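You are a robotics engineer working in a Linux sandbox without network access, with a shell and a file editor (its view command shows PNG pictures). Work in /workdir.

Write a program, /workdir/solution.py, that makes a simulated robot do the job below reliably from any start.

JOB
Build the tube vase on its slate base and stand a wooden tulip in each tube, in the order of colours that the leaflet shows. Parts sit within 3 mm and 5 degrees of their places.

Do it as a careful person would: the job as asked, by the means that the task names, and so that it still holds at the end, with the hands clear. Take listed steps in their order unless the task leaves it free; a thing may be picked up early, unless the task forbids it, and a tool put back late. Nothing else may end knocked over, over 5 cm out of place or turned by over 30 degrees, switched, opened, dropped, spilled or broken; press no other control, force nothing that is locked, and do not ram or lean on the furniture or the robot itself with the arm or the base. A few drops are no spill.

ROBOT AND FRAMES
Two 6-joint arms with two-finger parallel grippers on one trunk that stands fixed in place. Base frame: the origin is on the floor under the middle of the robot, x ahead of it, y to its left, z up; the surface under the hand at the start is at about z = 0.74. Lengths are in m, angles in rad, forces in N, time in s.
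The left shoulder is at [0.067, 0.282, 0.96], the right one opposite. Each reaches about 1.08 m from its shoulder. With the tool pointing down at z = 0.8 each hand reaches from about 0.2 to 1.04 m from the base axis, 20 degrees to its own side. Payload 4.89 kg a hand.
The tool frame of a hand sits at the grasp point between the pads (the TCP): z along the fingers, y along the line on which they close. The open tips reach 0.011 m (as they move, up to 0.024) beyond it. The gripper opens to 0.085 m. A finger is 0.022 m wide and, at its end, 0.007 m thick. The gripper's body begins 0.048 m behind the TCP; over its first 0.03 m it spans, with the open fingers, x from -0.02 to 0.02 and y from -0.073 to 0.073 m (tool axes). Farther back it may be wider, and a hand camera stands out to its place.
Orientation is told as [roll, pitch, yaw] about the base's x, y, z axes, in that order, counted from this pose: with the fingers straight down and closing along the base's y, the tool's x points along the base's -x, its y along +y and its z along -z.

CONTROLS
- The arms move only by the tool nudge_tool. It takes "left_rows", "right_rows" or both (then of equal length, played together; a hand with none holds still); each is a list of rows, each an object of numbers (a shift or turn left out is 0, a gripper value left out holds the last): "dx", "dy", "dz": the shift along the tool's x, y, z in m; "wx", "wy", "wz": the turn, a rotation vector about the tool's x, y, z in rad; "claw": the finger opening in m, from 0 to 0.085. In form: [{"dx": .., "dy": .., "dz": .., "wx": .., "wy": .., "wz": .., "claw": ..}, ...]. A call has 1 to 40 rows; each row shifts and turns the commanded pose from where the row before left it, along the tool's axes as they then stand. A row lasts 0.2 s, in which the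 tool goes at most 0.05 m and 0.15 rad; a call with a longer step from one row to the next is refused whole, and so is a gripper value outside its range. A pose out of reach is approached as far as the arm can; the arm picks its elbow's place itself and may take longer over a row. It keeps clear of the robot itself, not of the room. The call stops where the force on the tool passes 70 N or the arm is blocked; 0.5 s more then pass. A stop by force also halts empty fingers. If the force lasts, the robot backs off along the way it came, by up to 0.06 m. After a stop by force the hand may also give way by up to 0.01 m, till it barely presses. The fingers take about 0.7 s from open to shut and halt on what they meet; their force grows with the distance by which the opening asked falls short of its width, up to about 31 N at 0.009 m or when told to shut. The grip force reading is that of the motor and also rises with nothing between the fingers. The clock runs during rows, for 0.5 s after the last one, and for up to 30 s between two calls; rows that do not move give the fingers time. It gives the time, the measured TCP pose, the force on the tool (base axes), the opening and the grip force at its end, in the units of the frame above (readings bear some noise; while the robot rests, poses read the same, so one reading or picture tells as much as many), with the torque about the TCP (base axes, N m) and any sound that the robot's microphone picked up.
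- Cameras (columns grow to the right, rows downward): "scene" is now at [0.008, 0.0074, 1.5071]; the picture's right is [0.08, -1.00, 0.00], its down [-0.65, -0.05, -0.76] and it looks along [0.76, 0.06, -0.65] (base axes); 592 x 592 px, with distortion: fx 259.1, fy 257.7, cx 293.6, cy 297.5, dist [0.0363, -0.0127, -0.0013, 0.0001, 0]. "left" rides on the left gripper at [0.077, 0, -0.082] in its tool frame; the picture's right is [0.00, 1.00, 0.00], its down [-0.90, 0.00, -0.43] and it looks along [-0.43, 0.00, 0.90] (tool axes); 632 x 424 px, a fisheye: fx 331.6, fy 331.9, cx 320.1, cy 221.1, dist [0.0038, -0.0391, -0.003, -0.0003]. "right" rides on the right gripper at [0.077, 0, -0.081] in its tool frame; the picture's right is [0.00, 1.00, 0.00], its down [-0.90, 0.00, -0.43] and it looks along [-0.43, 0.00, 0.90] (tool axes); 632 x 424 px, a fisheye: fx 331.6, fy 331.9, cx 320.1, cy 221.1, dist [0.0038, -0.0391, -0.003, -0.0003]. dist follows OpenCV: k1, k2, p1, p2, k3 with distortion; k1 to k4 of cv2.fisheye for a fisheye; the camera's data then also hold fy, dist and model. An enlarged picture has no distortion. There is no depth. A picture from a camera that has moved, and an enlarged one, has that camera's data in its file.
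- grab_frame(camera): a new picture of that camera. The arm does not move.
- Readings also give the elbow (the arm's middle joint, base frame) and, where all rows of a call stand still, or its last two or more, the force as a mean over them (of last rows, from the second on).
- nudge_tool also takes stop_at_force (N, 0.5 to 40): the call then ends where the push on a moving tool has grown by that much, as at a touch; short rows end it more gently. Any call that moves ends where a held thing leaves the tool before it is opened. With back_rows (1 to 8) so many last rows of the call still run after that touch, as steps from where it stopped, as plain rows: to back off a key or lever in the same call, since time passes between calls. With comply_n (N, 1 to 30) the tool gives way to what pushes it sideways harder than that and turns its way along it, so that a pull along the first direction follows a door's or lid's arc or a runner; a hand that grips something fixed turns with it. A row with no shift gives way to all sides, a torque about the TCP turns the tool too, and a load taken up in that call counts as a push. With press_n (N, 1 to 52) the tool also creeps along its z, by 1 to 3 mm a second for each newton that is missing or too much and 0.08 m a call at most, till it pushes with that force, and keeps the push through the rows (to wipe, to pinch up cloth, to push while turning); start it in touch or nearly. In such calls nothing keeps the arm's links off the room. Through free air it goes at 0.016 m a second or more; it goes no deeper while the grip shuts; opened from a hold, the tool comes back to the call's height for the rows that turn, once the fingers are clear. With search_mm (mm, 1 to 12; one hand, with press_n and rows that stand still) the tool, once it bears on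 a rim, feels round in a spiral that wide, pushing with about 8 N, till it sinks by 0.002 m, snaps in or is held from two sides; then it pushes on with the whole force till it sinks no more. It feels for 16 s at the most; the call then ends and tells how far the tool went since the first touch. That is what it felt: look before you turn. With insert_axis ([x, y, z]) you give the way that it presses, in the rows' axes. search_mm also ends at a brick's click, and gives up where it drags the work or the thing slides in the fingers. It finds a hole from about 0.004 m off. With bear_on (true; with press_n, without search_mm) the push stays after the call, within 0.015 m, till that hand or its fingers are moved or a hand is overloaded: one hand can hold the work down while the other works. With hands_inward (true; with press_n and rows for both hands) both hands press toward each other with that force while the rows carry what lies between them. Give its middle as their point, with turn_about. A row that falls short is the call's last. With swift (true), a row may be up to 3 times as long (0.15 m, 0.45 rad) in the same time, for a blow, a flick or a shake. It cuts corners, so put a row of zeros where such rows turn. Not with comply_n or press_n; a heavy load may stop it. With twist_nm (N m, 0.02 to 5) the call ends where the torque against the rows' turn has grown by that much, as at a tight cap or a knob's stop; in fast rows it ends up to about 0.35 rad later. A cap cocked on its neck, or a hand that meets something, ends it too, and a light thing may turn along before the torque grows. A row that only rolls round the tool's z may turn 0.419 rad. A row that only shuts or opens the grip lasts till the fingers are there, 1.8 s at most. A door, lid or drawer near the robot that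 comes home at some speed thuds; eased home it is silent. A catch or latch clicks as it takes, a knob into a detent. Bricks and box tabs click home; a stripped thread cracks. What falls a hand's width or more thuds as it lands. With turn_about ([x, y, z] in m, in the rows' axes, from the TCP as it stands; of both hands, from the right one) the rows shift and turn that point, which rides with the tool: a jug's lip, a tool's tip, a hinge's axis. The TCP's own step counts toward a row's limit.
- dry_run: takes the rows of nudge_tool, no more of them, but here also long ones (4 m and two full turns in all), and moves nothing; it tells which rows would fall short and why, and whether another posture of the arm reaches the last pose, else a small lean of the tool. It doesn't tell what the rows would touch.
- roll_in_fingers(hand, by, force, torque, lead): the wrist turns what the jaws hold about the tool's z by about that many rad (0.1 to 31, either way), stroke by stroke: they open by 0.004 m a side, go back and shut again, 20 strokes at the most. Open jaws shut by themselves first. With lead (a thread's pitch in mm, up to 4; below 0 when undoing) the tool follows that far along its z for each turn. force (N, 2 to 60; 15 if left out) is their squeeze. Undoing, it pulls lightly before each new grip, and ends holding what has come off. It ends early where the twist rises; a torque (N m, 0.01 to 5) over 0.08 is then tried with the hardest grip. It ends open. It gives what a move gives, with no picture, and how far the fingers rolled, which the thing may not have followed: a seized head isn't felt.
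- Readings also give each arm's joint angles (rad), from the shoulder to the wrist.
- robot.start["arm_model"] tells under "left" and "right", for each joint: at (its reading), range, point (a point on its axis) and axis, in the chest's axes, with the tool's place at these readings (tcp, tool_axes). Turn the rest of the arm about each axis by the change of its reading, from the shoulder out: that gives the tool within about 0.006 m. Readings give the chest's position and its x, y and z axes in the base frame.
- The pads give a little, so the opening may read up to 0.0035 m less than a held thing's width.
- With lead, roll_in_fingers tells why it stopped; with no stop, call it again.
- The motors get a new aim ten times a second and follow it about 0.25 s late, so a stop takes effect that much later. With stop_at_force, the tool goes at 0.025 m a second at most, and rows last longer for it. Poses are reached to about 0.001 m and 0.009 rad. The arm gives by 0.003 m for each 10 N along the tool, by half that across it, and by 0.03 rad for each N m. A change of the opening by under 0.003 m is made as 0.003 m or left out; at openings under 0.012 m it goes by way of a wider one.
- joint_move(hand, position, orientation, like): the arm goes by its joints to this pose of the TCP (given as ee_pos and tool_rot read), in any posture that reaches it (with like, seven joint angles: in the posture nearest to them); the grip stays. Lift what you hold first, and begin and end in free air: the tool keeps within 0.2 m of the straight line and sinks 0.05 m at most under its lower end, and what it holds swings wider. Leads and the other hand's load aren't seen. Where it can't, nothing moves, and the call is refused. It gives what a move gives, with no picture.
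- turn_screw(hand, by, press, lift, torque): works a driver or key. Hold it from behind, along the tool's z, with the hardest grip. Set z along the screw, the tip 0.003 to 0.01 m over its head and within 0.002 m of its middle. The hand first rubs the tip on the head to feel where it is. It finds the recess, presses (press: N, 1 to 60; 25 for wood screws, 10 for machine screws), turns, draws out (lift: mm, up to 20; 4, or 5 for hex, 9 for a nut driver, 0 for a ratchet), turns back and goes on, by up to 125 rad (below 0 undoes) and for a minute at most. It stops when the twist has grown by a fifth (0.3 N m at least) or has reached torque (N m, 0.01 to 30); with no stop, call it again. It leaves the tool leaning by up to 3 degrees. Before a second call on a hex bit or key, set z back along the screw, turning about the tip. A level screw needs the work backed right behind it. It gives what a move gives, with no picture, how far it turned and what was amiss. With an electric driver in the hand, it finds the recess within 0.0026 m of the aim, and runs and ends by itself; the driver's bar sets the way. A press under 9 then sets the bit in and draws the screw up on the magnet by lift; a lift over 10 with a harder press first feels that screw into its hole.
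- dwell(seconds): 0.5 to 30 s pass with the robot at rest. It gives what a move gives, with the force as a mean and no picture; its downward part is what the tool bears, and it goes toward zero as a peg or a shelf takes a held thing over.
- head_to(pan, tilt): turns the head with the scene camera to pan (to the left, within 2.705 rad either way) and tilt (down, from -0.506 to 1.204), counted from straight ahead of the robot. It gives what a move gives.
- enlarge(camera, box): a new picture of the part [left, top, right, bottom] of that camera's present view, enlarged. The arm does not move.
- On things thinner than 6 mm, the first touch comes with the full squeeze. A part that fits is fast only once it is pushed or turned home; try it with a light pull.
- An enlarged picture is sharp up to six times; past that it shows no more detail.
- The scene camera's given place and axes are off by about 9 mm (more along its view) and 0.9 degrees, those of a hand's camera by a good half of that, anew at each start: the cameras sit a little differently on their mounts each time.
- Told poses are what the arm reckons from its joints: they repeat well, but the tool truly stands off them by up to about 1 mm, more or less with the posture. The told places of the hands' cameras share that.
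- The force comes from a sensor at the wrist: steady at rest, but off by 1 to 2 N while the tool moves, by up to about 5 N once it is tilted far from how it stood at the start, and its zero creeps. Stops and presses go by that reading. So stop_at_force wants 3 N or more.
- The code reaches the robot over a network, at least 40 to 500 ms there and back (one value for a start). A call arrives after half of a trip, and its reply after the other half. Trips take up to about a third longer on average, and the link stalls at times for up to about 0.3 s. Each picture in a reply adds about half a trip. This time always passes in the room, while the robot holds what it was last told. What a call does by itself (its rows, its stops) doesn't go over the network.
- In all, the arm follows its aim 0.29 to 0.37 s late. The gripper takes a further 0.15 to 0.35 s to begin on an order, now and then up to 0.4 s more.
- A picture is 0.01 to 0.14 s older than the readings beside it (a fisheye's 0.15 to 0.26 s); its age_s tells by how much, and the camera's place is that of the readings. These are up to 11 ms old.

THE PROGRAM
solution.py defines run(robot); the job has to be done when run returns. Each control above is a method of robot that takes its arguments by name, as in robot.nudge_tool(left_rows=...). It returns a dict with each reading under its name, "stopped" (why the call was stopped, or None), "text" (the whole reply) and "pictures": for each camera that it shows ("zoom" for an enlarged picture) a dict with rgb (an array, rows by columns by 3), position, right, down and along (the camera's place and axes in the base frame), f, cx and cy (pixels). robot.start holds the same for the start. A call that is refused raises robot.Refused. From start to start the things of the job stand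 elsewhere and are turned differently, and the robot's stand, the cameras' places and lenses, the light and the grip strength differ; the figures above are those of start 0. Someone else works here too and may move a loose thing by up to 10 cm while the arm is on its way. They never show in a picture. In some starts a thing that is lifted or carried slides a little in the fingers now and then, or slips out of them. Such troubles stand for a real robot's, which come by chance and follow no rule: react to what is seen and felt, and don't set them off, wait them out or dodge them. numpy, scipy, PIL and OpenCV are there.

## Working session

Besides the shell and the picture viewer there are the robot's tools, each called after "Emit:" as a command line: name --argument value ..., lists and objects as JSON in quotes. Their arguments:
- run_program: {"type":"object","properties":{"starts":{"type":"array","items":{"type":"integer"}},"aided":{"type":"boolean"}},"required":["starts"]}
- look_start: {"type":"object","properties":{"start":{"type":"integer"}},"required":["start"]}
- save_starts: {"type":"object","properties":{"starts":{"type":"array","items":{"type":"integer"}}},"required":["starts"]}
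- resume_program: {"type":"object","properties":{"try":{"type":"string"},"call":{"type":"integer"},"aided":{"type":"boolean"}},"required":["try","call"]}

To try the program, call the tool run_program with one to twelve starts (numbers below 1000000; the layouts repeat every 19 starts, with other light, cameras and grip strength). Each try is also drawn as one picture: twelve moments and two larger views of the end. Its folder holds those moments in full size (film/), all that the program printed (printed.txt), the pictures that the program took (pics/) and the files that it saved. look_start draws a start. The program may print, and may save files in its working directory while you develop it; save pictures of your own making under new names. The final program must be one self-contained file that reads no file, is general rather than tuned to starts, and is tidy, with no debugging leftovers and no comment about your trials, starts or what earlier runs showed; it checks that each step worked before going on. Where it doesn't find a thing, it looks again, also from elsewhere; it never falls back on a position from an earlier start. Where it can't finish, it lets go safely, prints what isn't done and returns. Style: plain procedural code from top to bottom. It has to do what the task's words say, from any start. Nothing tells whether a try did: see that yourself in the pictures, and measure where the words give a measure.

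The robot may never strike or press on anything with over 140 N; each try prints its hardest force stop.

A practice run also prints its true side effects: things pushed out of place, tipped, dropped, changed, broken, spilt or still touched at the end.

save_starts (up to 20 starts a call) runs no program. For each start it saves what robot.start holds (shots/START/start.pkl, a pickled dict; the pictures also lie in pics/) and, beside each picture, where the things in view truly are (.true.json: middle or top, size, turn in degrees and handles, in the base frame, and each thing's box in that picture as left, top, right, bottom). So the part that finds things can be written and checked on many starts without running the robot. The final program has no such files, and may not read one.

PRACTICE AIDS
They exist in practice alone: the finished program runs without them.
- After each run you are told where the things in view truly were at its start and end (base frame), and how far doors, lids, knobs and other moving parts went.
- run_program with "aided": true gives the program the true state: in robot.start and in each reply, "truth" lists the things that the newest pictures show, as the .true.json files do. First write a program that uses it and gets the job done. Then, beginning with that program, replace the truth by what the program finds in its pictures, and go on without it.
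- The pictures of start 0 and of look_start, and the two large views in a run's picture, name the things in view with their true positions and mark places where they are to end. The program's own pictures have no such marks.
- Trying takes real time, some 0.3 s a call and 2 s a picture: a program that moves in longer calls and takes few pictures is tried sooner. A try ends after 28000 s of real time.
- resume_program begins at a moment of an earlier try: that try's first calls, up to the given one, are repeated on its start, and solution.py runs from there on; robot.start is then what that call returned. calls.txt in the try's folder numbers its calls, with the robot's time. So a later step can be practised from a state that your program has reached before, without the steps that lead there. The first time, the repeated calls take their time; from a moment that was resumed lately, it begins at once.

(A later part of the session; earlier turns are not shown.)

Emit:
run_program --starts '[149,150,151,152,153,154,155,156,157,158]'

```text
start 149: the program ran to its end; ended at 1080 s after 720 calls; force stops 0; side effects: none; picture: runs/042_start149/film.png
truly, at the start (base frame, m): slate base middle [0.792, 0.005, 0.752], turned -91.0 degrees; oak upright middle [0.733, -0.255, 0.822], turned -90.0 degrees; oak upright middle [0.733, -0.335, 0.822], turned -90.0 degrees; wide rail middle [0.576, -0.001, 0.746], turned -76.0 degrees; narrow rail middle [0.68, -0.022, 0.746], turned -90.0 degrees; glass tube middle [0.899, -0.402, 0.809], turned -46.0 degrees; wooden tulip middle [0.706, 0.312, 0.77], turned -89.0 degrees; glass tube middle [0.976, -0.16, 0.809], turned -11.0 degrees; wooden tulip middle [0.708, 0.212, 0.77], turned -89.0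 degrees; glass tube middle [0.901, -0.13, 0.809], turned -79.0 degrees; wooden tulip middle [0.705, 0.412, 0.77], turned -89.0 degrees; glass tube middle [0.657, -0.336, 0.809], turned -128.0 degrees; wooden tulip middle [0.707, 0.262, 0.77], turned -89.0 degrees; glass tube middle [0.639, -0.211, 0.809], turned 116.0 degrees; wooden tulip middle [0.706, 0.362, 0.77], turned -89.0 degrees; tulip rest middle [0.704, 0.313, 0.756], turned -89.0 degrees
truly, at the end (base frame, m): slate base middle [0.792, 0.005, 0.752], turned -91.0 degrees; oak upright middle [0.794, 0.139, 0.814], turned -91.0 degrees; oak upright middle [0.79, -0.129, 0.814], turned -91.0 degrees; wide rail middle [0.792, 0.004, 0.806], turned -91.0 degrees; narrow rail middle [0.792, 0.005, 0.866], turned -91.0 degrees; glass tube middle [0.792, 0.053, 0.827], turned 8.0 degrees; wooden tulip middle [0.796, 0.104, 0.887], turned -108.0 degrees; glass tube middle [0.794, 0.101, 0.827], turned 33.0 degrees; wooden tulip middle [0.788, 0.053, 0.886], turned -60.0 degrees; glass tube middle [0.792, 0.005, 0.827], turned -53.0 degrees; wooden tulip middle [0.795, 0.007, 0.886], turned -127.0 degrees; glass tube middle [0.791, -0.043, 0.827], turned -56.0 degrees; wooden tulip middle [0.794, -0.04, 0.886], turned -107.0 degrees; glass tube middle [0.791, -0.092, 0.827], turned 58.0 degrees; wooden tulip middle [0.788, -0.09, 0.886], turned -77.0 degrees; dipping dish middle [0.676, -0.516, 0.756], turned 180.0 degrees
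Trouble: the right hand was stopped: stopped in row 5 (right hand): the held thing left the tool; the commanded pose is now the measured one.
The vase is built and the tulips stand in the leaflet's order.

start 150: the program ran to its end; ended at 1376 s after 867 calls; force stops 0; side effects: none; picture: runs/042_start150/film.png
truly, at the start (base frame, m): slate base middle [0.774, 0.098, 0.752], turned -92.0 degrees; oak upright middle [0.733, -0.155, 0.822], turned -90.0 degrees; oak upright middle [0.733, -0.235, 0.822], turned -90.0 degrees; wide rail middle [0.56, 0.07, 0.746], turned -88.0 degrees; narrow rail middle [0.656, 0.097, 0.746], turned -91.0 degrees; glass tube middle [0.645, -0.163, 0.809], turned 159.0 degrees; wooden tulip middle [0.689, 0.419, 0.77], turned -87.0 degrees; glass tube middle [0.918, -0.272, 0.809], turned 4.0 degrees; wooden tulip middle [0.695, 0.32, 0.77], turned -87.0 degrees; glass tube middle [1.005, -0.08, 0.809], turned 133.0 degrees; wooden tulip middle [0.684, 0.519, 0.77], turned -87.0 degrees; glass tube middle [0.656, -0.113, 0.809], turned -57.0 degrees; wooden tulip middle [0.692, 0.369, 0.77], turned -87.0 degrees; glass tube middle [0.627, -0.226, 0.809], turned -151.0 degrees; wooden tulip middle [0.687, 0.469, 0.77], turned -87.0 degrees; tube block middle [0.765, -0.215, 0.756], turned -90.0 degrees
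truly, at the end (base frame, m): slate base middle [0.774, 0.098, 0.752], turned -92.0 degrees; oak upright middle [0.78, 0.232, 0.814], turned -93.0 degrees; oak upright middle [0.768, -0.036, 0.814], turned -93.0 degrees; wide rail middle [0.774, 0.099, 0.806], turned -93.0 degrees; narrow rail middle [0.774, 0.099, 0.866], turned -93.0 degrees; glass tube middle [0.772, 0.051, 0.827], turned 171.0 degrees; wooden tulip middle [0.782, 0.189, 0.886], turned -83.0 degrees; glass tube middle [0.775, 0.147, 0.827], turned 46.0 degrees; wooden tulip middle [0.775, 0.151, 0.886], turned -93.0 degrees; glass tube middle [0.779, 0.194, 0.827], turned 175.0 degrees; wooden tulip middle [0.776, 0.102, 0.886], turned -132.0 degrees; glass tube middle [0.769, 0.003, 0.827], turned -29.0 degrees; wooden tulip middle [0.774, 0.054, 0.886], turned -108.0 degrees; glass tube middle [0.774, 0.099, 0.827], turned -93.0 degrees; wooden tulip middle [0.771, 0.007, 0.886], turned -89.0 degrees; dipping dish middle [0.67, -0.504, 0.756], turned 180.0 degrees
Trouble: the tulip 5 does not lie in the fingers as it should.
Trouble: the tulip 5 does not lie in the fingers as it should.
Trouble: the tulip 5 does not lie in the fingers as it should.
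Trouble: the tulip 5 does not lie in the fingers as it should.
The vase is built and the tulips stand in the leaflet's order.

start 151: the program ran to its end; ended at 1110 s after 714 calls; force stops 0; side effects: none; picture: runs/042_start151/film.png
truly, at the start (base frame, m): slate base middle [0.784, 0.016, 0.752], turned -89.0 degrees; oak upright middle [0.733, -0.255, 0.822], turned -90.0 degrees; oak upright middle [0.733, -0.335, 0.822], turned -90.0 degrees; wide rail middle [0.568, -0.074, 0.746], turned -85.0 degrees; narrow rail middle [0.668, -0.02, 0.746], turned -95.0 degrees; glass tube middle [0.936, -0.12, 0.809], turned -147.0 degrees; wooden tulip middle [0.718, 0.323, 0.77], turned -91.0 degrees; glass tube middle [0.739, -0.464, 0.809], turned 4.0 degrees; wooden tulip middle [0.716, 0.223, 0.77], turned -91.0 degrees; glass tube middle [0.934, -0.295, 0.809], turned -109.0 degrees; wooden tulip middle [0.721, 0.423, 0.77], turned -91.0 degrees; glass tube middle [0.882, -0.114, 0.809], turned -136.0 degrees; wooden tulip middle [0.717, 0.273, 0.77], turned -91.0 degrees; glass tube middle [0.858, -0.217, 0.809], turned 84.0 degrees; wooden tulip middle [0.72, 0.373, 0.77], turned -91.0 degrees; tulip rest middle [0.716, 0.324, 0.756], turned -91.0 degrees
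truly, at the end (base frame, m): slate base middle [0.784, 0.016, 0.752], turned -89.0 degrees; oak upright middle [0.786, -0.118, 0.814], turned -89.0 degrees; oak upright middle [0.781, 0.15, 0.814], turned -89.0 degrees; wide rail middle [0.784, 0.016, 0.806], turned -89.0 degrees; narrow rail middle [0.784, 0.016, 0.866], turned -89.0 degrees; glass tube middle [0.786, -0.08, 0.827], turned -117.0 degrees; wooden tulip middle [0.784, 0.116, 0.886], turned -105.0 degrees; glass tube middle [0.783, 0.065, 0.827], turned 65.0 degrees; wooden tulip middle [0.78, 0.06, 0.886], turned -67.0 degrees; glass tube middle [0.784, 0.016, 0.827], turned -63.0 degrees; wooden tulip middle [0.788, 0.018, 0.886], turned -129.0 degrees; glass tube middle [0.784, -0.031, 0.827], turned -106.0 degrees; wooden tulip middle [0.786, -0.028, 0.886], turned -103.0 degrees; glass tube middle [0.782, 0.112, 0.827], turned 125.0 degrees; wooden tulip middle [0.787, -0.076, 0.886], turned -90.0 degrees; dipping dish middle [0.676, -0.516, 0.756], turned 180.0 degrees
Trouble: the right hand was stopped: stopped in row 8 (right hand): the held thing left the tool; the commanded pose is now the measured one.
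The vase is built and the tulips stand in the leaflet's order.

start 152: the program ran to its end; ended at 1124 s after 719 calls; force stops 0; side effects: none; picture: runs/042_start152/film.png
truly, at the start (base frame, m): slate base middle [0.812, -0.001, 0.752], turned -85.0 degrees; oak upright middle [0.733, -0.255, 0.822], turned -90.0 degrees; oak upright middle [0.733, -0.335, 0.822], turned -90.0 degrees; wide rail middle [0.582, -0.011, 0.746], turned -79.0 degrees; narrow rail middle [0.69, -0.01, 0.746], turned -91.0 degrees; glass tube middle [0.928, -0.416, 0.809], turned 147.0 degrees; wooden tulip middle [0.706, 0.317, 0.77], turned -89.0 degrees; glass tube middle [0.567, -0.292, 0.809], turned -15.0 degrees; wooden tulip middle [0.708, 0.217, 0.77], turned -89.0 degrees; glass tube middle [0.964, -0.171, 0.809], turned 4.0 degrees; wooden tulip middle [0.704, 0.417, 0.77], turned -89.0 degrees; glass tube middle [1.011, -0.11, 0.809], turned 21.0 degrees; wooden tulip middle [0.707, 0.267, 0.77], turned -89.0 degrees; glass tube middle [0.909, -0.313, 0.809], turned 136.0 degrees; wooden tulip middle [0.705, 0.367, 0.77], turned -89.0 degrees; tulip rest middle [0.704, 0.318, 0.756], turned -89.0 degrees
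truly, at the end (base frame, m): slate base middle [0.812, -0.001, 0.752], turned -85.0 degrees; oak upright middle [0.824, -0.134, 0.814], turned -85.0 degrees; oak upright middle [0.799, 0.132, 0.814], turned -85.0 degrees; wide rail middle [0.811, 0.0, 0.806], turned -85.0 degrees; narrow rail middle [0.811, 0.0, 0.866], turned -85.0 degrees; glass tube middle [0.802, 0.095, 0.827], turned -147.0 degrees; wooden tulip middle [0.798, 0.092, 0.886], turned -116.0 degrees; glass tube middle [0.82, -0.096, 0.827], turned 95.0 degrees; wooden tulip middle [0.805, 0.041, 0.886], turned -85.0 degrees; glass tube middle [0.807, 0.046, 0.827], turned 54.0 degrees; wooden tulip middle [0.815, 0.001, 0.886], turned -128.0 degrees; glass tube middle [0.816, -0.048, 0.827], turned 71.0 degrees; wooden tulip middle [0.818, -0.045, 0.886], turned -98.0 degrees; glass tube middle [0.811, -0.001, 0.827], turned -158.0 degrees; wooden tulip middle [0.817, -0.1, 0.886], turned -85.0 degrees; dipping dish middle [0.676, -0.516, 0.756], turned 180.0 degrees
Trouble: the wide rail is no longer where it was.
The vase is built and the tulips stand in the leaflet's order.

start 153: the program ran to its end; ended at 1026 s after 698 calls; force stops 0; side effects: none; picture: runs/042_start153/film.png
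truly, at the start (base frame, m): slate base middle [0.806, -0.016, 0.752], turned -99.0 degrees; oak upright middle [0.733, -0.255, 0.822], turned -90.0 degrees; oak upright middle [0.733, -0.335, 0.822], turned -90.0 degrees; wide rail middle [0.579, 0.0, 0.746], turned -88.0 degrees; narrow rail middle [0.655, -0.006, 0.746], turned -89.0 degrees; glass tube middle [0.953, -0.1, 0.809], turned -40.0 degrees; wooden tulip middle [0.747, 0.308, 0.77], turned -94.0 degrees; glass tube middle [0.61, -0.234, 0.809], turned -118.0 degrees; wooden tulip middle [0.739, 0.208, 0.77], turned -94.0 degrees; glass tube middle [0.94, -0.399, 0.809], turned -97.0 degrees; wooden tulip middle [0.754, 0.407, 0.77], turned -94.0 degrees; glass tube middle [0.569, -0.285, 0.809], turned -63.0 degrees; wooden tulip middle [0.743, 0.258, 0.77], turned -94.0 degrees; glass tube middle [0.878, -0.364, 0.809], turned -58.0 degrees; wooden tulip middle [0.75, 0.358, 0.77], turned -94.0 degrees; tulip rest middle [0.744, 0.309, 0.756], turned -94.0 degrees
truly, at the end (base frame, m): slate base middle [0.806, -0.016, 0.752], turned -99.0 degrees; oak upright middle [0.785, -0.148, 0.814], turned -99.0 degrees; oak upright middle [0.828, 0.116, 0.814], turned -99.0 degrees; wide rail middle [0.806, -0.016, 0.806], turned -99.0 degrees; narrow rail middle [0.806, -0.016, 0.866], turned -99.0 degrees; glass tube middle [0.791, -0.11, 0.827], turned -19.0 degrees; wooden tulip middle [0.825, 0.081, 0.886], turned -113.0 degrees; glass tube middle [0.807, -0.016, 0.827], turned -127.0 degrees; wooden tulip middle [0.815, 0.036, 0.886], turned -102.0 degrees; glass tube middle [0.822, 0.079, 0.827], turned -31.0 degrees; wooden tulip middle [0.81, -0.013, 0.886], turned -132.0 degrees; glass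 tube middle [0.798, -0.063, 0.827], turned 33.0 degrees; wooden tulip middle [0.8, -0.06, 0.886], turned -111.0 degrees; glass tube middle [0.814, 0.032, 0.827], turned -7.0 degrees; wooden tulip middle [0.789, -0.107, 0.886], turned -94.0 degrees; dipping dish middle [0.676, -0.516, 0.756], turned 180.0 degrees
The vase is built and the tulips stand in the leaflet's order.

start 154: the program ran to its end; ended at 1180 s after 1122 calls; force stops 0; side effects: none; picture: runs/042_start154/film.png
truly, at the start (base frame, m): slate base middle [0.773, 0.011, 0.752], turned -92.0 degrees; oak upright middle [0.723, -0.248, 0.822], turned -87.0 degrees; oak upright middle [0.726, -0.328, 0.822], turned -87.0 degrees; wide rail middle [0.567, -0.069, 0.746], turned -80.0 degrees; narrow rail middle [0.668, -0.002, 0.746], turned -89.0 degrees; glass tube middle [0.653, -0.309, 0.809], turned -15.0 degrees; wooden tulip middle [0.723, 0.316, 0.77], turned -89.0 degrees; glass tube middle [0.925, -0.05, 0.809], turned 76.0 degrees; wooden tulip middle [0.725, 0.216, 0.77], turned -89.0 degrees; glass tube middle [0.835, -0.194, 0.809], turned -58.0 degrees; wooden tulip middle [0.722, 0.416, 0.77], turned -89.0 degrees; glass tube middle [0.582, -0.278, 0.809], turned 120.0 degrees; wooden tulip middle [0.724, 0.266, 0.77], turned -89.0 degrees; glass tube middle [0.879, -0.247, 0.809], turned -127.0 degrees; wooden tulip middle [0.723, 0.366, 0.77], turned -89.0 degrees; tube block middle [0.757, -0.307, 0.756], turned -87.0 degrees
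truly, at the end (base frame, m): slate base middle [0.773, 0.011, 0.752], turned -92.0 degrees; oak upright middle [0.769, -0.123, 0.814], turned -92.0 degrees; oak upright middle [0.778, 0.145, 0.814], turned -92.0 degrees; wide rail middle [0.773, 0.012, 0.806], turned -92.0 degrees; narrow rail middle [0.774, 0.012, 0.866], turned -92.0 degrees; glass tube middle [0.775, 0.06, 0.827], turned 58.0 degrees; wooden tulip middle [0.723, 0.316, 0.77], turned -89.0 degrees; glass tube middle [0.772, -0.036, 0.827], turned 134.0 degrees; wooden tulip middle [0.725, 0.216, 0.77], turned -89.0 degrees; glass tube middle [0.776, 0.108, 0.827], turned -15.0 degrees; wooden tulip middle [0.722, 0.416, 0.77], turned -89.0 degrees; glass tube middle [0.774, 0.012, 0.827], turned 88.0 degrees; wooden tulip middle [0.724, 0.266, 0.77], turned -89.0 degrees; glass tube middle [0.879, -0.247, 0.809], turned -127.0 degrees; wooden tulip middle [0.723, 0.366, 0.77], turned -89.0 degrees; dipping dish middle [0.676, -0.516, 0.756], turned 180.0 degrees
Trouble: the tube 5 is no longer where it was.
Trouble: no hand can take a tube where it lies.
Trouble: no hand can take a tube where it lies.
Trouble: no hand can take a tube where it lies.
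Trouble: no hand can take a tube where it lies.
Trouble: no hand can take a tube where it lies.
Trouble: no hand can take a tube where it lies.
Trouble: no hand can take a tube where it lies.
Trouble: no hand can take a tube where it lies.
Trouble: no hand can take a tube where it lies.
Trouble: no hand can take a tube where it lies.
Trouble: no hand can take a tube where it lies.
Trouble: no hand can take a tube where it lies.
Trouble: no hand can take a tube where it lies.
Trouble: no hand can take a tube where it lies.
Trouble: no hand can take a tube where it lies.
Trouble: no hand can take a tube where it lies.
Trouble: no hand can take a tube where it lies.
Trouble: no hand can take a tube where it lies.
Trouble: no hand can take a tube where it lies.
Trouble: no hand can take a tube where it lies.
Trouble: no hand can take a tube where it lies.
Not done: the fifth tube from the left, the first tulip from the right, the second tulip from the right, the third tulip from the right, the fourth tulip from the right, the fifth tulip from the right.

start 155: the program ran to its end; ended at 1007 s after 656 calls; force stops 0; side effects: none; picture: runs/042_start155/film.png
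truly, at the start (base frame, m): slate base middle [0.788, -0.017, 0.752], turned -85.0 degrees; oak upright middle [0.728, -0.266, 0.822], turned -91.0 degrees; oak upright middle [0.726, -0.346, 0.822], turned -91.0 degrees; wide rail middle [0.558, -0.104, 0.746], turned 92.0 degrees; narrow rail middle [0.681, -0.034, 0.746], turned -88.0 degrees; glass tube middle [0.933, -0.082, 0.809], turned -27.0 degrees; wooden tulip middle [0.72, 0.306, 0.77], turned -87.0 degrees; glass tube middle [0.903, -0.285, 0.809], turned -123.0 degrees; wooden tulip middle [0.726, 0.206, 0.77], turned -87.0 degrees; glass tube middle [0.633, -0.253, 0.809], turned -132.0 degrees; wooden tulip middle [0.715, 0.406, 0.77], turned -87.0 degrees; glass tube middle [0.613, -0.306, 0.809], turned 97.0 degrees; wooden tulip middle [0.723, 0.256, 0.77], turned -87.0 degrees; glass tube middle [0.893, -0.438, 0.809], turned -54.0 degrees; wooden tulip middle [0.717, 0.356, 0.77], turned -87.0 degrees; tube block middle [0.758, -0.327, 0.756], turned -91.0 degrees
truly, at the end (base frame, m): slate base middle [0.788, -0.017, 0.752], turned -85.0 degrees; oak upright middle [0.8, -0.151, 0.814], turned -85.0 degrees; oak upright middle [0.777, 0.116, 0.814], turned -85.0 degrees; wide rail middle [0.789, -0.017, 0.806], turned 95.0 degrees; narrow rail middle [0.789, -0.017, 0.866], turned -85.0 degrees; glass tube middle [0.797, -0.113, 0.827], turned 23.0 degrees; wooden tulip middle [0.779, 0.083, 0.886], turned -117.0 degrees; glass tube middle [0.784, 0.031, 0.827], turned -73.0 degrees; wooden tulip middle [0.787, 0.034, 0.886], turned -71.0 degrees; glass tube middle [0.789, -0.017, 0.827], turned -126.0 degrees; wooden tulip middle [0.787, -0.022, 0.886], turned -110.0 degrees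; glass tube middle [0.793, -0.064, 0.827], turned 177.0 degrees; wooden tulip middle [0.796, -0.062, 0.886], turned -102.0 degrees; glass tube middle [0.779, 0.079, 0.827], turned 10.0 degrees; wooden tulip middle [0.798, -0.11, 0.886], turned -87.0 degrees; dipping dish middle [0.676, -0.516, 0.756], turned 180.0 degrees
The vase is built and the tulips stand in the leaflet's order.

start 156: the program ran to its end; ended at 1236 s after 773 calls; force stops 0; side effects: none; picture: runs/042_start156/film.png
truly, at the start (base frame, m): slate base middle [0.78, -0.02, 0.752], turned -87.0 degrees; oak upright middle [0.733, -0.255, 0.822], turned -90.0 degrees; oak upright middle [0.733, -0.335, 0.822], turned -90.0 degrees; wide rail middle [0.591, -0.052, 0.746], turned -93.0 degrees; narrow rail middle [0.674, -0.009, 0.746], turned -93.0 degrees; glass tube middle [0.916, -0.389, 0.809], turned 63.0 degrees; wooden tulip middle [0.733, 0.298, 0.77], turned -92.0 degrees; glass tube middle [0.944, -0.279, 0.809], turned -22.0 degrees; wooden tulip middle [0.729, 0.198, 0.77], turned -92.0 degrees; glass tube middle [0.958, -0.073, 0.809], turned 166.0 degrees; wooden tulip middle [0.736, 0.398, 0.77], turned -92.0 degrees; glass tube middle [0.658, -0.351, 0.809], turned -38.0 degrees; wooden tulip middle [0.731, 0.248, 0.77], turned -92.0 degrees; glass tube middle [0.648, -0.275, 0.809], turned -6.0 degrees; wooden tulip middle [0.735, 0.348, 0.77], turned -92.0 degrees; tube block middle [0.765, -0.315, 0.756], turned -90.0 degrees
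truly, at the end (base frame, m): slate base middle [0.78, -0.02, 0.752], turned -87.0 degrees; oak upright middle [0.786, -0.154, 0.814], turned -87.0 degrees; oak upright middle [0.773, 0.114, 0.814], turned -87.0 degrees; wide rail middle [0.78, -0.02, 0.806], turned -87.0 degrees; narrow rail middle [0.78, -0.02, 0.866], turned -87.0 degrees; glass tube middle [0.774, 0.075, 0.827], turned 125.0 degrees; wooden tulip middle [0.771, 0.071, 0.886], turned -105.0 degrees; glass tube middle [0.777, 0.028, 0.827], turned 27.0 degrees; wooden tulip middle [0.773, 0.028, 0.886], turned -76.0 degrees; glass tube middle [0.784, -0.116, 0.827], turned -162.0 degrees; wooden tulip middle [0.782, -0.017, 0.886], turned -122.0 degrees; glass tube middle [0.781, -0.067, 0.827], turned -24.0 degrees; wooden tulip middle [0.777, -0.067, 0.886], turned -102.0 degrees; glass tube middle [0.779, -0.019, 0.827], turned 60.0 degrees; wooden tulip middle [0.786, -0.112, 0.886], turned -112.0 degrees; dipping dish middle [0.676, -0.516, 0.756], turned 180.0 degrees
Trouble: the right hand was stopped: stopped in row 5 (right hand): the held thing left the tool; the commanded pose is now the measured one.
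Trouble: the tulip 3 does not lie in the fingers as it should.
The vase is built and the tulips stand in the leaflet's order.

start 157: the program ran to its end; ended at 1039 s after 645 calls; force stops 0; side effects: none; picture: runs/042_start157/film.png
truly, at the start (base frame, m): slate base middle [0.793, -0.002, 0.752], turned -80.0 degrees; oak upright middle [0.733, -0.255, 0.822], turned -90.0 degrees; oak upright middle [0.733, -0.335, 0.822], turned -90.0 degrees; wide rail middle [0.594, -0.252, 0.746], turned 94.0 degrees; narrow rail middle [0.68, -0.01, 0.746], turned -91.0 degrees; glass tube middle [0.788, -0.456, 0.809], turned 48.0 degrees; wooden tulip middle [0.732, 0.308, 0.77], turned -91.0 degrees; glass tube middle [0.664, -0.407, 0.809], turned -105.0 degrees; wooden tulip middle [0.73, 0.208, 0.77], turned -91.0 degrees; glass tube middle [0.677, -0.303, 0.809], turned -87.0 degrees; wooden tulip middle [0.734, 0.408, 0.77], turned -91.0 degrees; glass tube middle [0.937, -0.354, 0.809], turned 26.0 degrees; wooden tulip middle [0.731, 0.258, 0.77], turned -91.0 degrees; glass tube middle [0.964, -0.294, 0.809], turned 97.0 degrees; wooden tulip middle [0.733, 0.358, 0.77], turned -91.0 degrees; tube block middle [0.765, -0.315, 0.756], turned -90.0 degrees
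truly, at the end (base frame, m): slate base middle [0.793, -0.002, 0.752], turned -80.0 degrees; oak upright middle [0.816, -0.133, 0.814], turned -80.0 degrees; oak upright middle [0.77, 0.131, 0.814], turned -80.0 degrees; wide rail middle [0.794, -0.001, 0.806], turned 100.0 degrees; narrow rail middle [0.793, -0.001, 0.866], turned -80.0 degrees; glass tube middle [0.802, -0.048, 0.827], turned 87.0 degrees; wooden tulip middle [0.778, 0.097, 0.887], turned -111.0 degrees; glass tube middle [0.81, -0.096, 0.827], turned -20.0 degrees; wooden tulip middle [0.78, 0.045, 0.886], turned -59.0 degrees; glass tube middle [0.777, 0.093, 0.827], turned -91.0 degrees; wooden tulip middle [0.796, 0.002, 0.886], turned -113.0 degrees; glass tube middle [0.784, 0.046, 0.827], turned 82.0 degrees; wooden tulip middle [0.803, -0.045, 0.886], turned -94.0 degrees; glass tube middle [0.793, -0.001, 0.827], turned 153.0 degrees; wooden tulip middle [0.81, -0.092, 0.886], turned -97.0 degrees; dipping dish middle [0.676, -0.516, 0.756], turned 180.0 degrees
The vase is built and the tulips stand in the leaflet's order.

start 158: the program ran to its end; ended at 1176 s after 641 calls; force stops 0; side effects: none; picture: runs/042_start158/film.png
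truly, at the start (base frame, m): slate base middle [0.87, -0.008, 0.752], turned -89.0 degrees; oak upright middle [0.789, -0.246, 0.822], turned -92.0 degrees; oak upright middle [0.787, -0.326, 0.822], turned -92.0 degrees; wide rail middle [0.653, -0.042, 0.746], turned -92.0 degrees; narrow rail middle [0.762, 0.007, 0.746], turned -82.0 degrees; glass tube middle [0.717, -0.237, 0.809], turned -74.0 degrees; wooden tulip middle [0.748, 0.325, 0.77], turned -91.0 degrees; glass tube middle [1.028, -0.237, 0.809], turned -149.0 degrees; wooden tulip middle [0.746, 0.225, 0.77], turned -91.0 degrees; glass tube middle [0.636, -0.266, 0.809], turned 163.0 degrees; wooden tulip middle [0.75, 0.425, 0.77], turned -91.0 degrees; glass tube middle [0.695, -0.351, 0.809], turned -22.0 degrees; wooden tulip middle [0.747, 0.275, 0.77], turned -91.0 degrees; glass tube middle [0.638, -0.323, 0.809], turned 36.0 degrees; wooden tulip middle [0.749, 0.375, 0.77], turned -91.0 degrees; tulip rest middle [0.746, 0.325, 0.756], turned -91.0 degrees
truly, at the end (base frame, m): slate base middle [0.87, -0.008, 0.752], turned -89.0 degrees; oak upright middle [0.867, 0.126, 0.814], turned -89.0 degrees; oak upright middle [0.873, -0.142, 0.814], turned -89.0 degrees; wide rail middle [0.87, -0.007, 0.806], turned 91.0 degrees; narrow rail middle [0.87, -0.007, 0.866], turned -89.0 degrees; glass tube middle [0.869, 0.041, 0.827], turned -12.0 degrees; wooden tulip middle [0.864, 0.086, 0.886], turned -107.0 degrees; glass tube middle [0.868, 0.089, 0.827], turned -103.0 degrees; wooden tulip middle [0.873, 0.043, 0.886], turned -103.0 degrees; glass tube middle [0.871, -0.055, 0.827], turned -121.0 degrees; wooden tulip middle [0.873, -0.005, 0.886], turned -126.0 degrees;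 glass tube middle [0.87, -0.007, 0.827], turned 55.0 degrees; wooden tulip middle [0.874, -0.053, 0.886], turned -100.0 degrees; glass tube middle [0.872, -0.103, 0.827], turned 53.0 degrees; wooden tulip middle [0.868, -0.102, 0.886], turned -87.0 degrees
The vase is built and the tulips stand in the leaflet's order.
```

```bash
cd /workdir; cat dev/chk2.py; python dev/chk2.py 042; ls runs/042_start154 runs/042_start154/pics | head -20; ls runs/042_start154/pics | wc -l; grep -n "" runs/042_start154/calls.txt | sed -n '330,470p' | cut -c1-150
```

```text
"""the five last scene close-ups (one for each tulip), warped into one view for each try"""
import sys, glob, json, cv2, numpy as np
tiles=[]
for d in sorted(glob.glob('/workdir/runs/%s_start*'%sys.argv[1])):
    n=d.split('start')[-1]; zs=sorted(glob.glob(d+'/pics/*_zoom.png'))
    use=[zs[i] for i in (-18,-15,-12,-6,-3,-9)]
    def KR(z):
        c=json.load(open(z.replace('.png','.json'))); return np.array([[c['f'],0,c['cx']],[0,c['f'],c['cy']],[0,0,1]])@np.array([c['right'],c['down'],c['along']]),c
    M,c=KR(use[-1]); h,w=cv2.imread(use[-1]).shape[:2]; s=300/h
    T=np.array([[s,0,208-s*w/2],[0,s,160-s*h/2],[0,0,1]])@M
    t=np.zeros((320,416,3),np.uint8)
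    for z in use:
        im=cv2.imread(z); H=T@np.linalg.inv(KR(z)[0])
        m=cv2.warpPerspective(np.ones(im.shape[:2],np.uint8),H,(416,320),flags=cv2.INTER_NEAREST)>0
        t[m]=cv2.warpPerspective(im,H,(416,320),borderMode=cv2.BORDER_REPLICATE)[m]
    cv2.putText(t,n,(4,20),0,0.7,(0,0,255),2); tiles.append(t)
while len(tiles)%3: tiles.append(np.zeros_like(tiles[0]))
cv2.imwrite('/workdir/v/a.png',np.vstack([np.hstack(tiles[i:i+3]) for i in range(0,len(tiles),3)]))
runs/042_start154:
calls.txt
film
film.png
pics
printed.txt
solution.py

runs/042_start154/pics:
000_left.json
000_left.png
000_right.json
000_right.png
000_scene.json
000_scene.png
005_scene.json
005_scene.png
006_zoom.json
006_zoom.png
007_zoom.json
1772
330:330 579.1 s enlarge
331:331 579.8 s enlarge
332:332 580.2 s enlarge
333:333 582.4 s nudge_tool
334:334 583.8 s nudge_tool
335:335 585.1 s nudge_tool
336:336 586.4 s nudge_tool
337:337 595.4 s nudge_tool
338:338 598.6 s nudge_tool
339:339 598.9 s enlarge
340:340 599.5 s enlarge
341:341 602.0 s nudge_tool
342:342 604.9 s nudge_tool
343:343 605.2 s enlarge
344:344 605.7 s enlarge
345:345 606.1 s enlarge
346:346 610.9 s nudge_tool
347:347 614.8 s nudge_tool
348:348 615.1 s enlarge
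349:349 617.5 s nudge_tool
350:350 618.8 s nudge_tool
351:351 620.2 s nudge_tool
352:352 621.5 s nudge_tool
353:353 621.8 s enlarge
354:354 623.4 s nudge_tool
355:355 624.7 s nudge_tool
356:356 626.0 s nudge_tool
357:357 627.4 s nudge_tool
358:358 630.1 s nudge_tool
359:359 632.0 s nudge_tool
360:360 634.0 s nudge_tool
361:361 634.3 s enlarge
362:362 634.7 s enlarge
363:363 635.2 s enlarge
364:364 642.8 s nudge_tool
365:365 646.3 s nudge_tool
366:366 646.6 s enlarge
367:367 647.0 s enlarge
368:368 649.8 s nudge_tool
369:369 650.1 s enlarge
370:370 650.6 s enlarge
371:371 651.2 s enlarge
372:372 651.7 s enlarge
373:373 653.9 s nudge_tool
374:374 655.3 s nudge_tool
375:375 656.6 s nudge_tool
376:376 657.9 s nudge_tool
377:377 666.9 s nudge_tool
378:378 670.0 s nudge_tool
379:379 670.2 s enlarge
380:380 670.7 s enlarge
381:381 673.2 s nudge_tool
382:382 676.1 s nudge_tool
383:383 676.4 s enlarge
384:384 676.9 s enlarge
385:385 677.3 s enlarge
386:386 681.8 s nudge_tool
387:387 690.7 s nudge_tool
388:388 693.3 s nudge_tool
389:389 693.6 s enlarge
390:390 694.1 s enlarge
391:391 694.5 s enlarge
392:392 695.0 s enlarge
393:393 697.7 s dwell
394:394 699.6 s nudge_tool
395:395 708.6 s nudge_tool
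396:396 710.5 s nudge_tool
397:397 710.8 s enlarge
398:398 711.2 s enlarge
399:399 711.7 s enlarge
400:400 712.5 s enlarge
401:401 713.0 s enlarge
402:402 713.4 s enlarge
403:403 714.0 s enlarge
404:404 714.5 s enlarge
405:405 714.9 s enlarge
406:406 715.6 s enlarge
407:407 716.0 s enlarge
408:408 716.5 s enlarge
409:409 717.1 s enlarge
410:410 717.6 s enlarge
411:411 718.0 s enlarge
412:412 718.7 s enlarge
413:413 719.1 s enlarge
414:414 719.6 s enlarge
415:415 720.3 s enlarge
416:416 720.7 s enlarge
417:417 721.1 s enlarge
418:418 721.8 s enlarge
419:419 722.2 s enlarge
420:420 722.6 s enlarge
421:421 723.3 s enlarge
422:422 723.7 s enlarge
423:423 724.2 s enlarge
424:424 724.8 s enlarge
425:425 725.2 s enlarge
426:426 725.6 s enlarge
427:427 726.3 s enlarge
428:428 726.7 s enlarge
429:429 727.2 s enlarge
430:430 727.8 s enlarge
431:431 728.4 s enlarge
432:432 732.3 s nudge_tool
433:433 732.6 s enlarge
434:434 736.6 s nudge_tool
435:435 743.9 s enlarge
436:436 744.3 s enlarge
437:437 748.2 s nudge_tool
438:438 748.5 s enlarge
439:439 751.0 s nudge_tool
440:440 751.3 s enlarge
441:441 755.2 s nudge_tool
442:442 759.2 s dwell
443:443 759.5 s enlarge
444:444 760.0 s enlarge
445:445 760.4 s enlarge
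446:446 761.2 s enlarge
447:447 761.7 s enlarge
448:448 762.1 s enlarge
449:449 762.8 s enlarge
450:450 763.2 s enlarge
451:451 763.7 s enlarge
452:452 764.3 s enlarge
453:453 764.7 s enlarge
454:454 765.1 s enlarge
455:455 765.8 s enlarge
456:456 766.2 s enlarge
457:457 766.6 s enlarge
458:458 767.3 s enlarge
459:459 767.7 s enlarge
460:460 768.2 s enlarge
461:461 768.9 s enlarge
462:462 769.3 s enlarge
463:463 769.8 s enlarge
464:464 770.4 s enlarge
465:465 770.8 s enlarge
466:466 771.3 s enlarge
467:467 771.9 s enlarge
468:468 772.4 s enlarge
469:469 772.8 s enlarge
470:470 773.5 s enlarge
```

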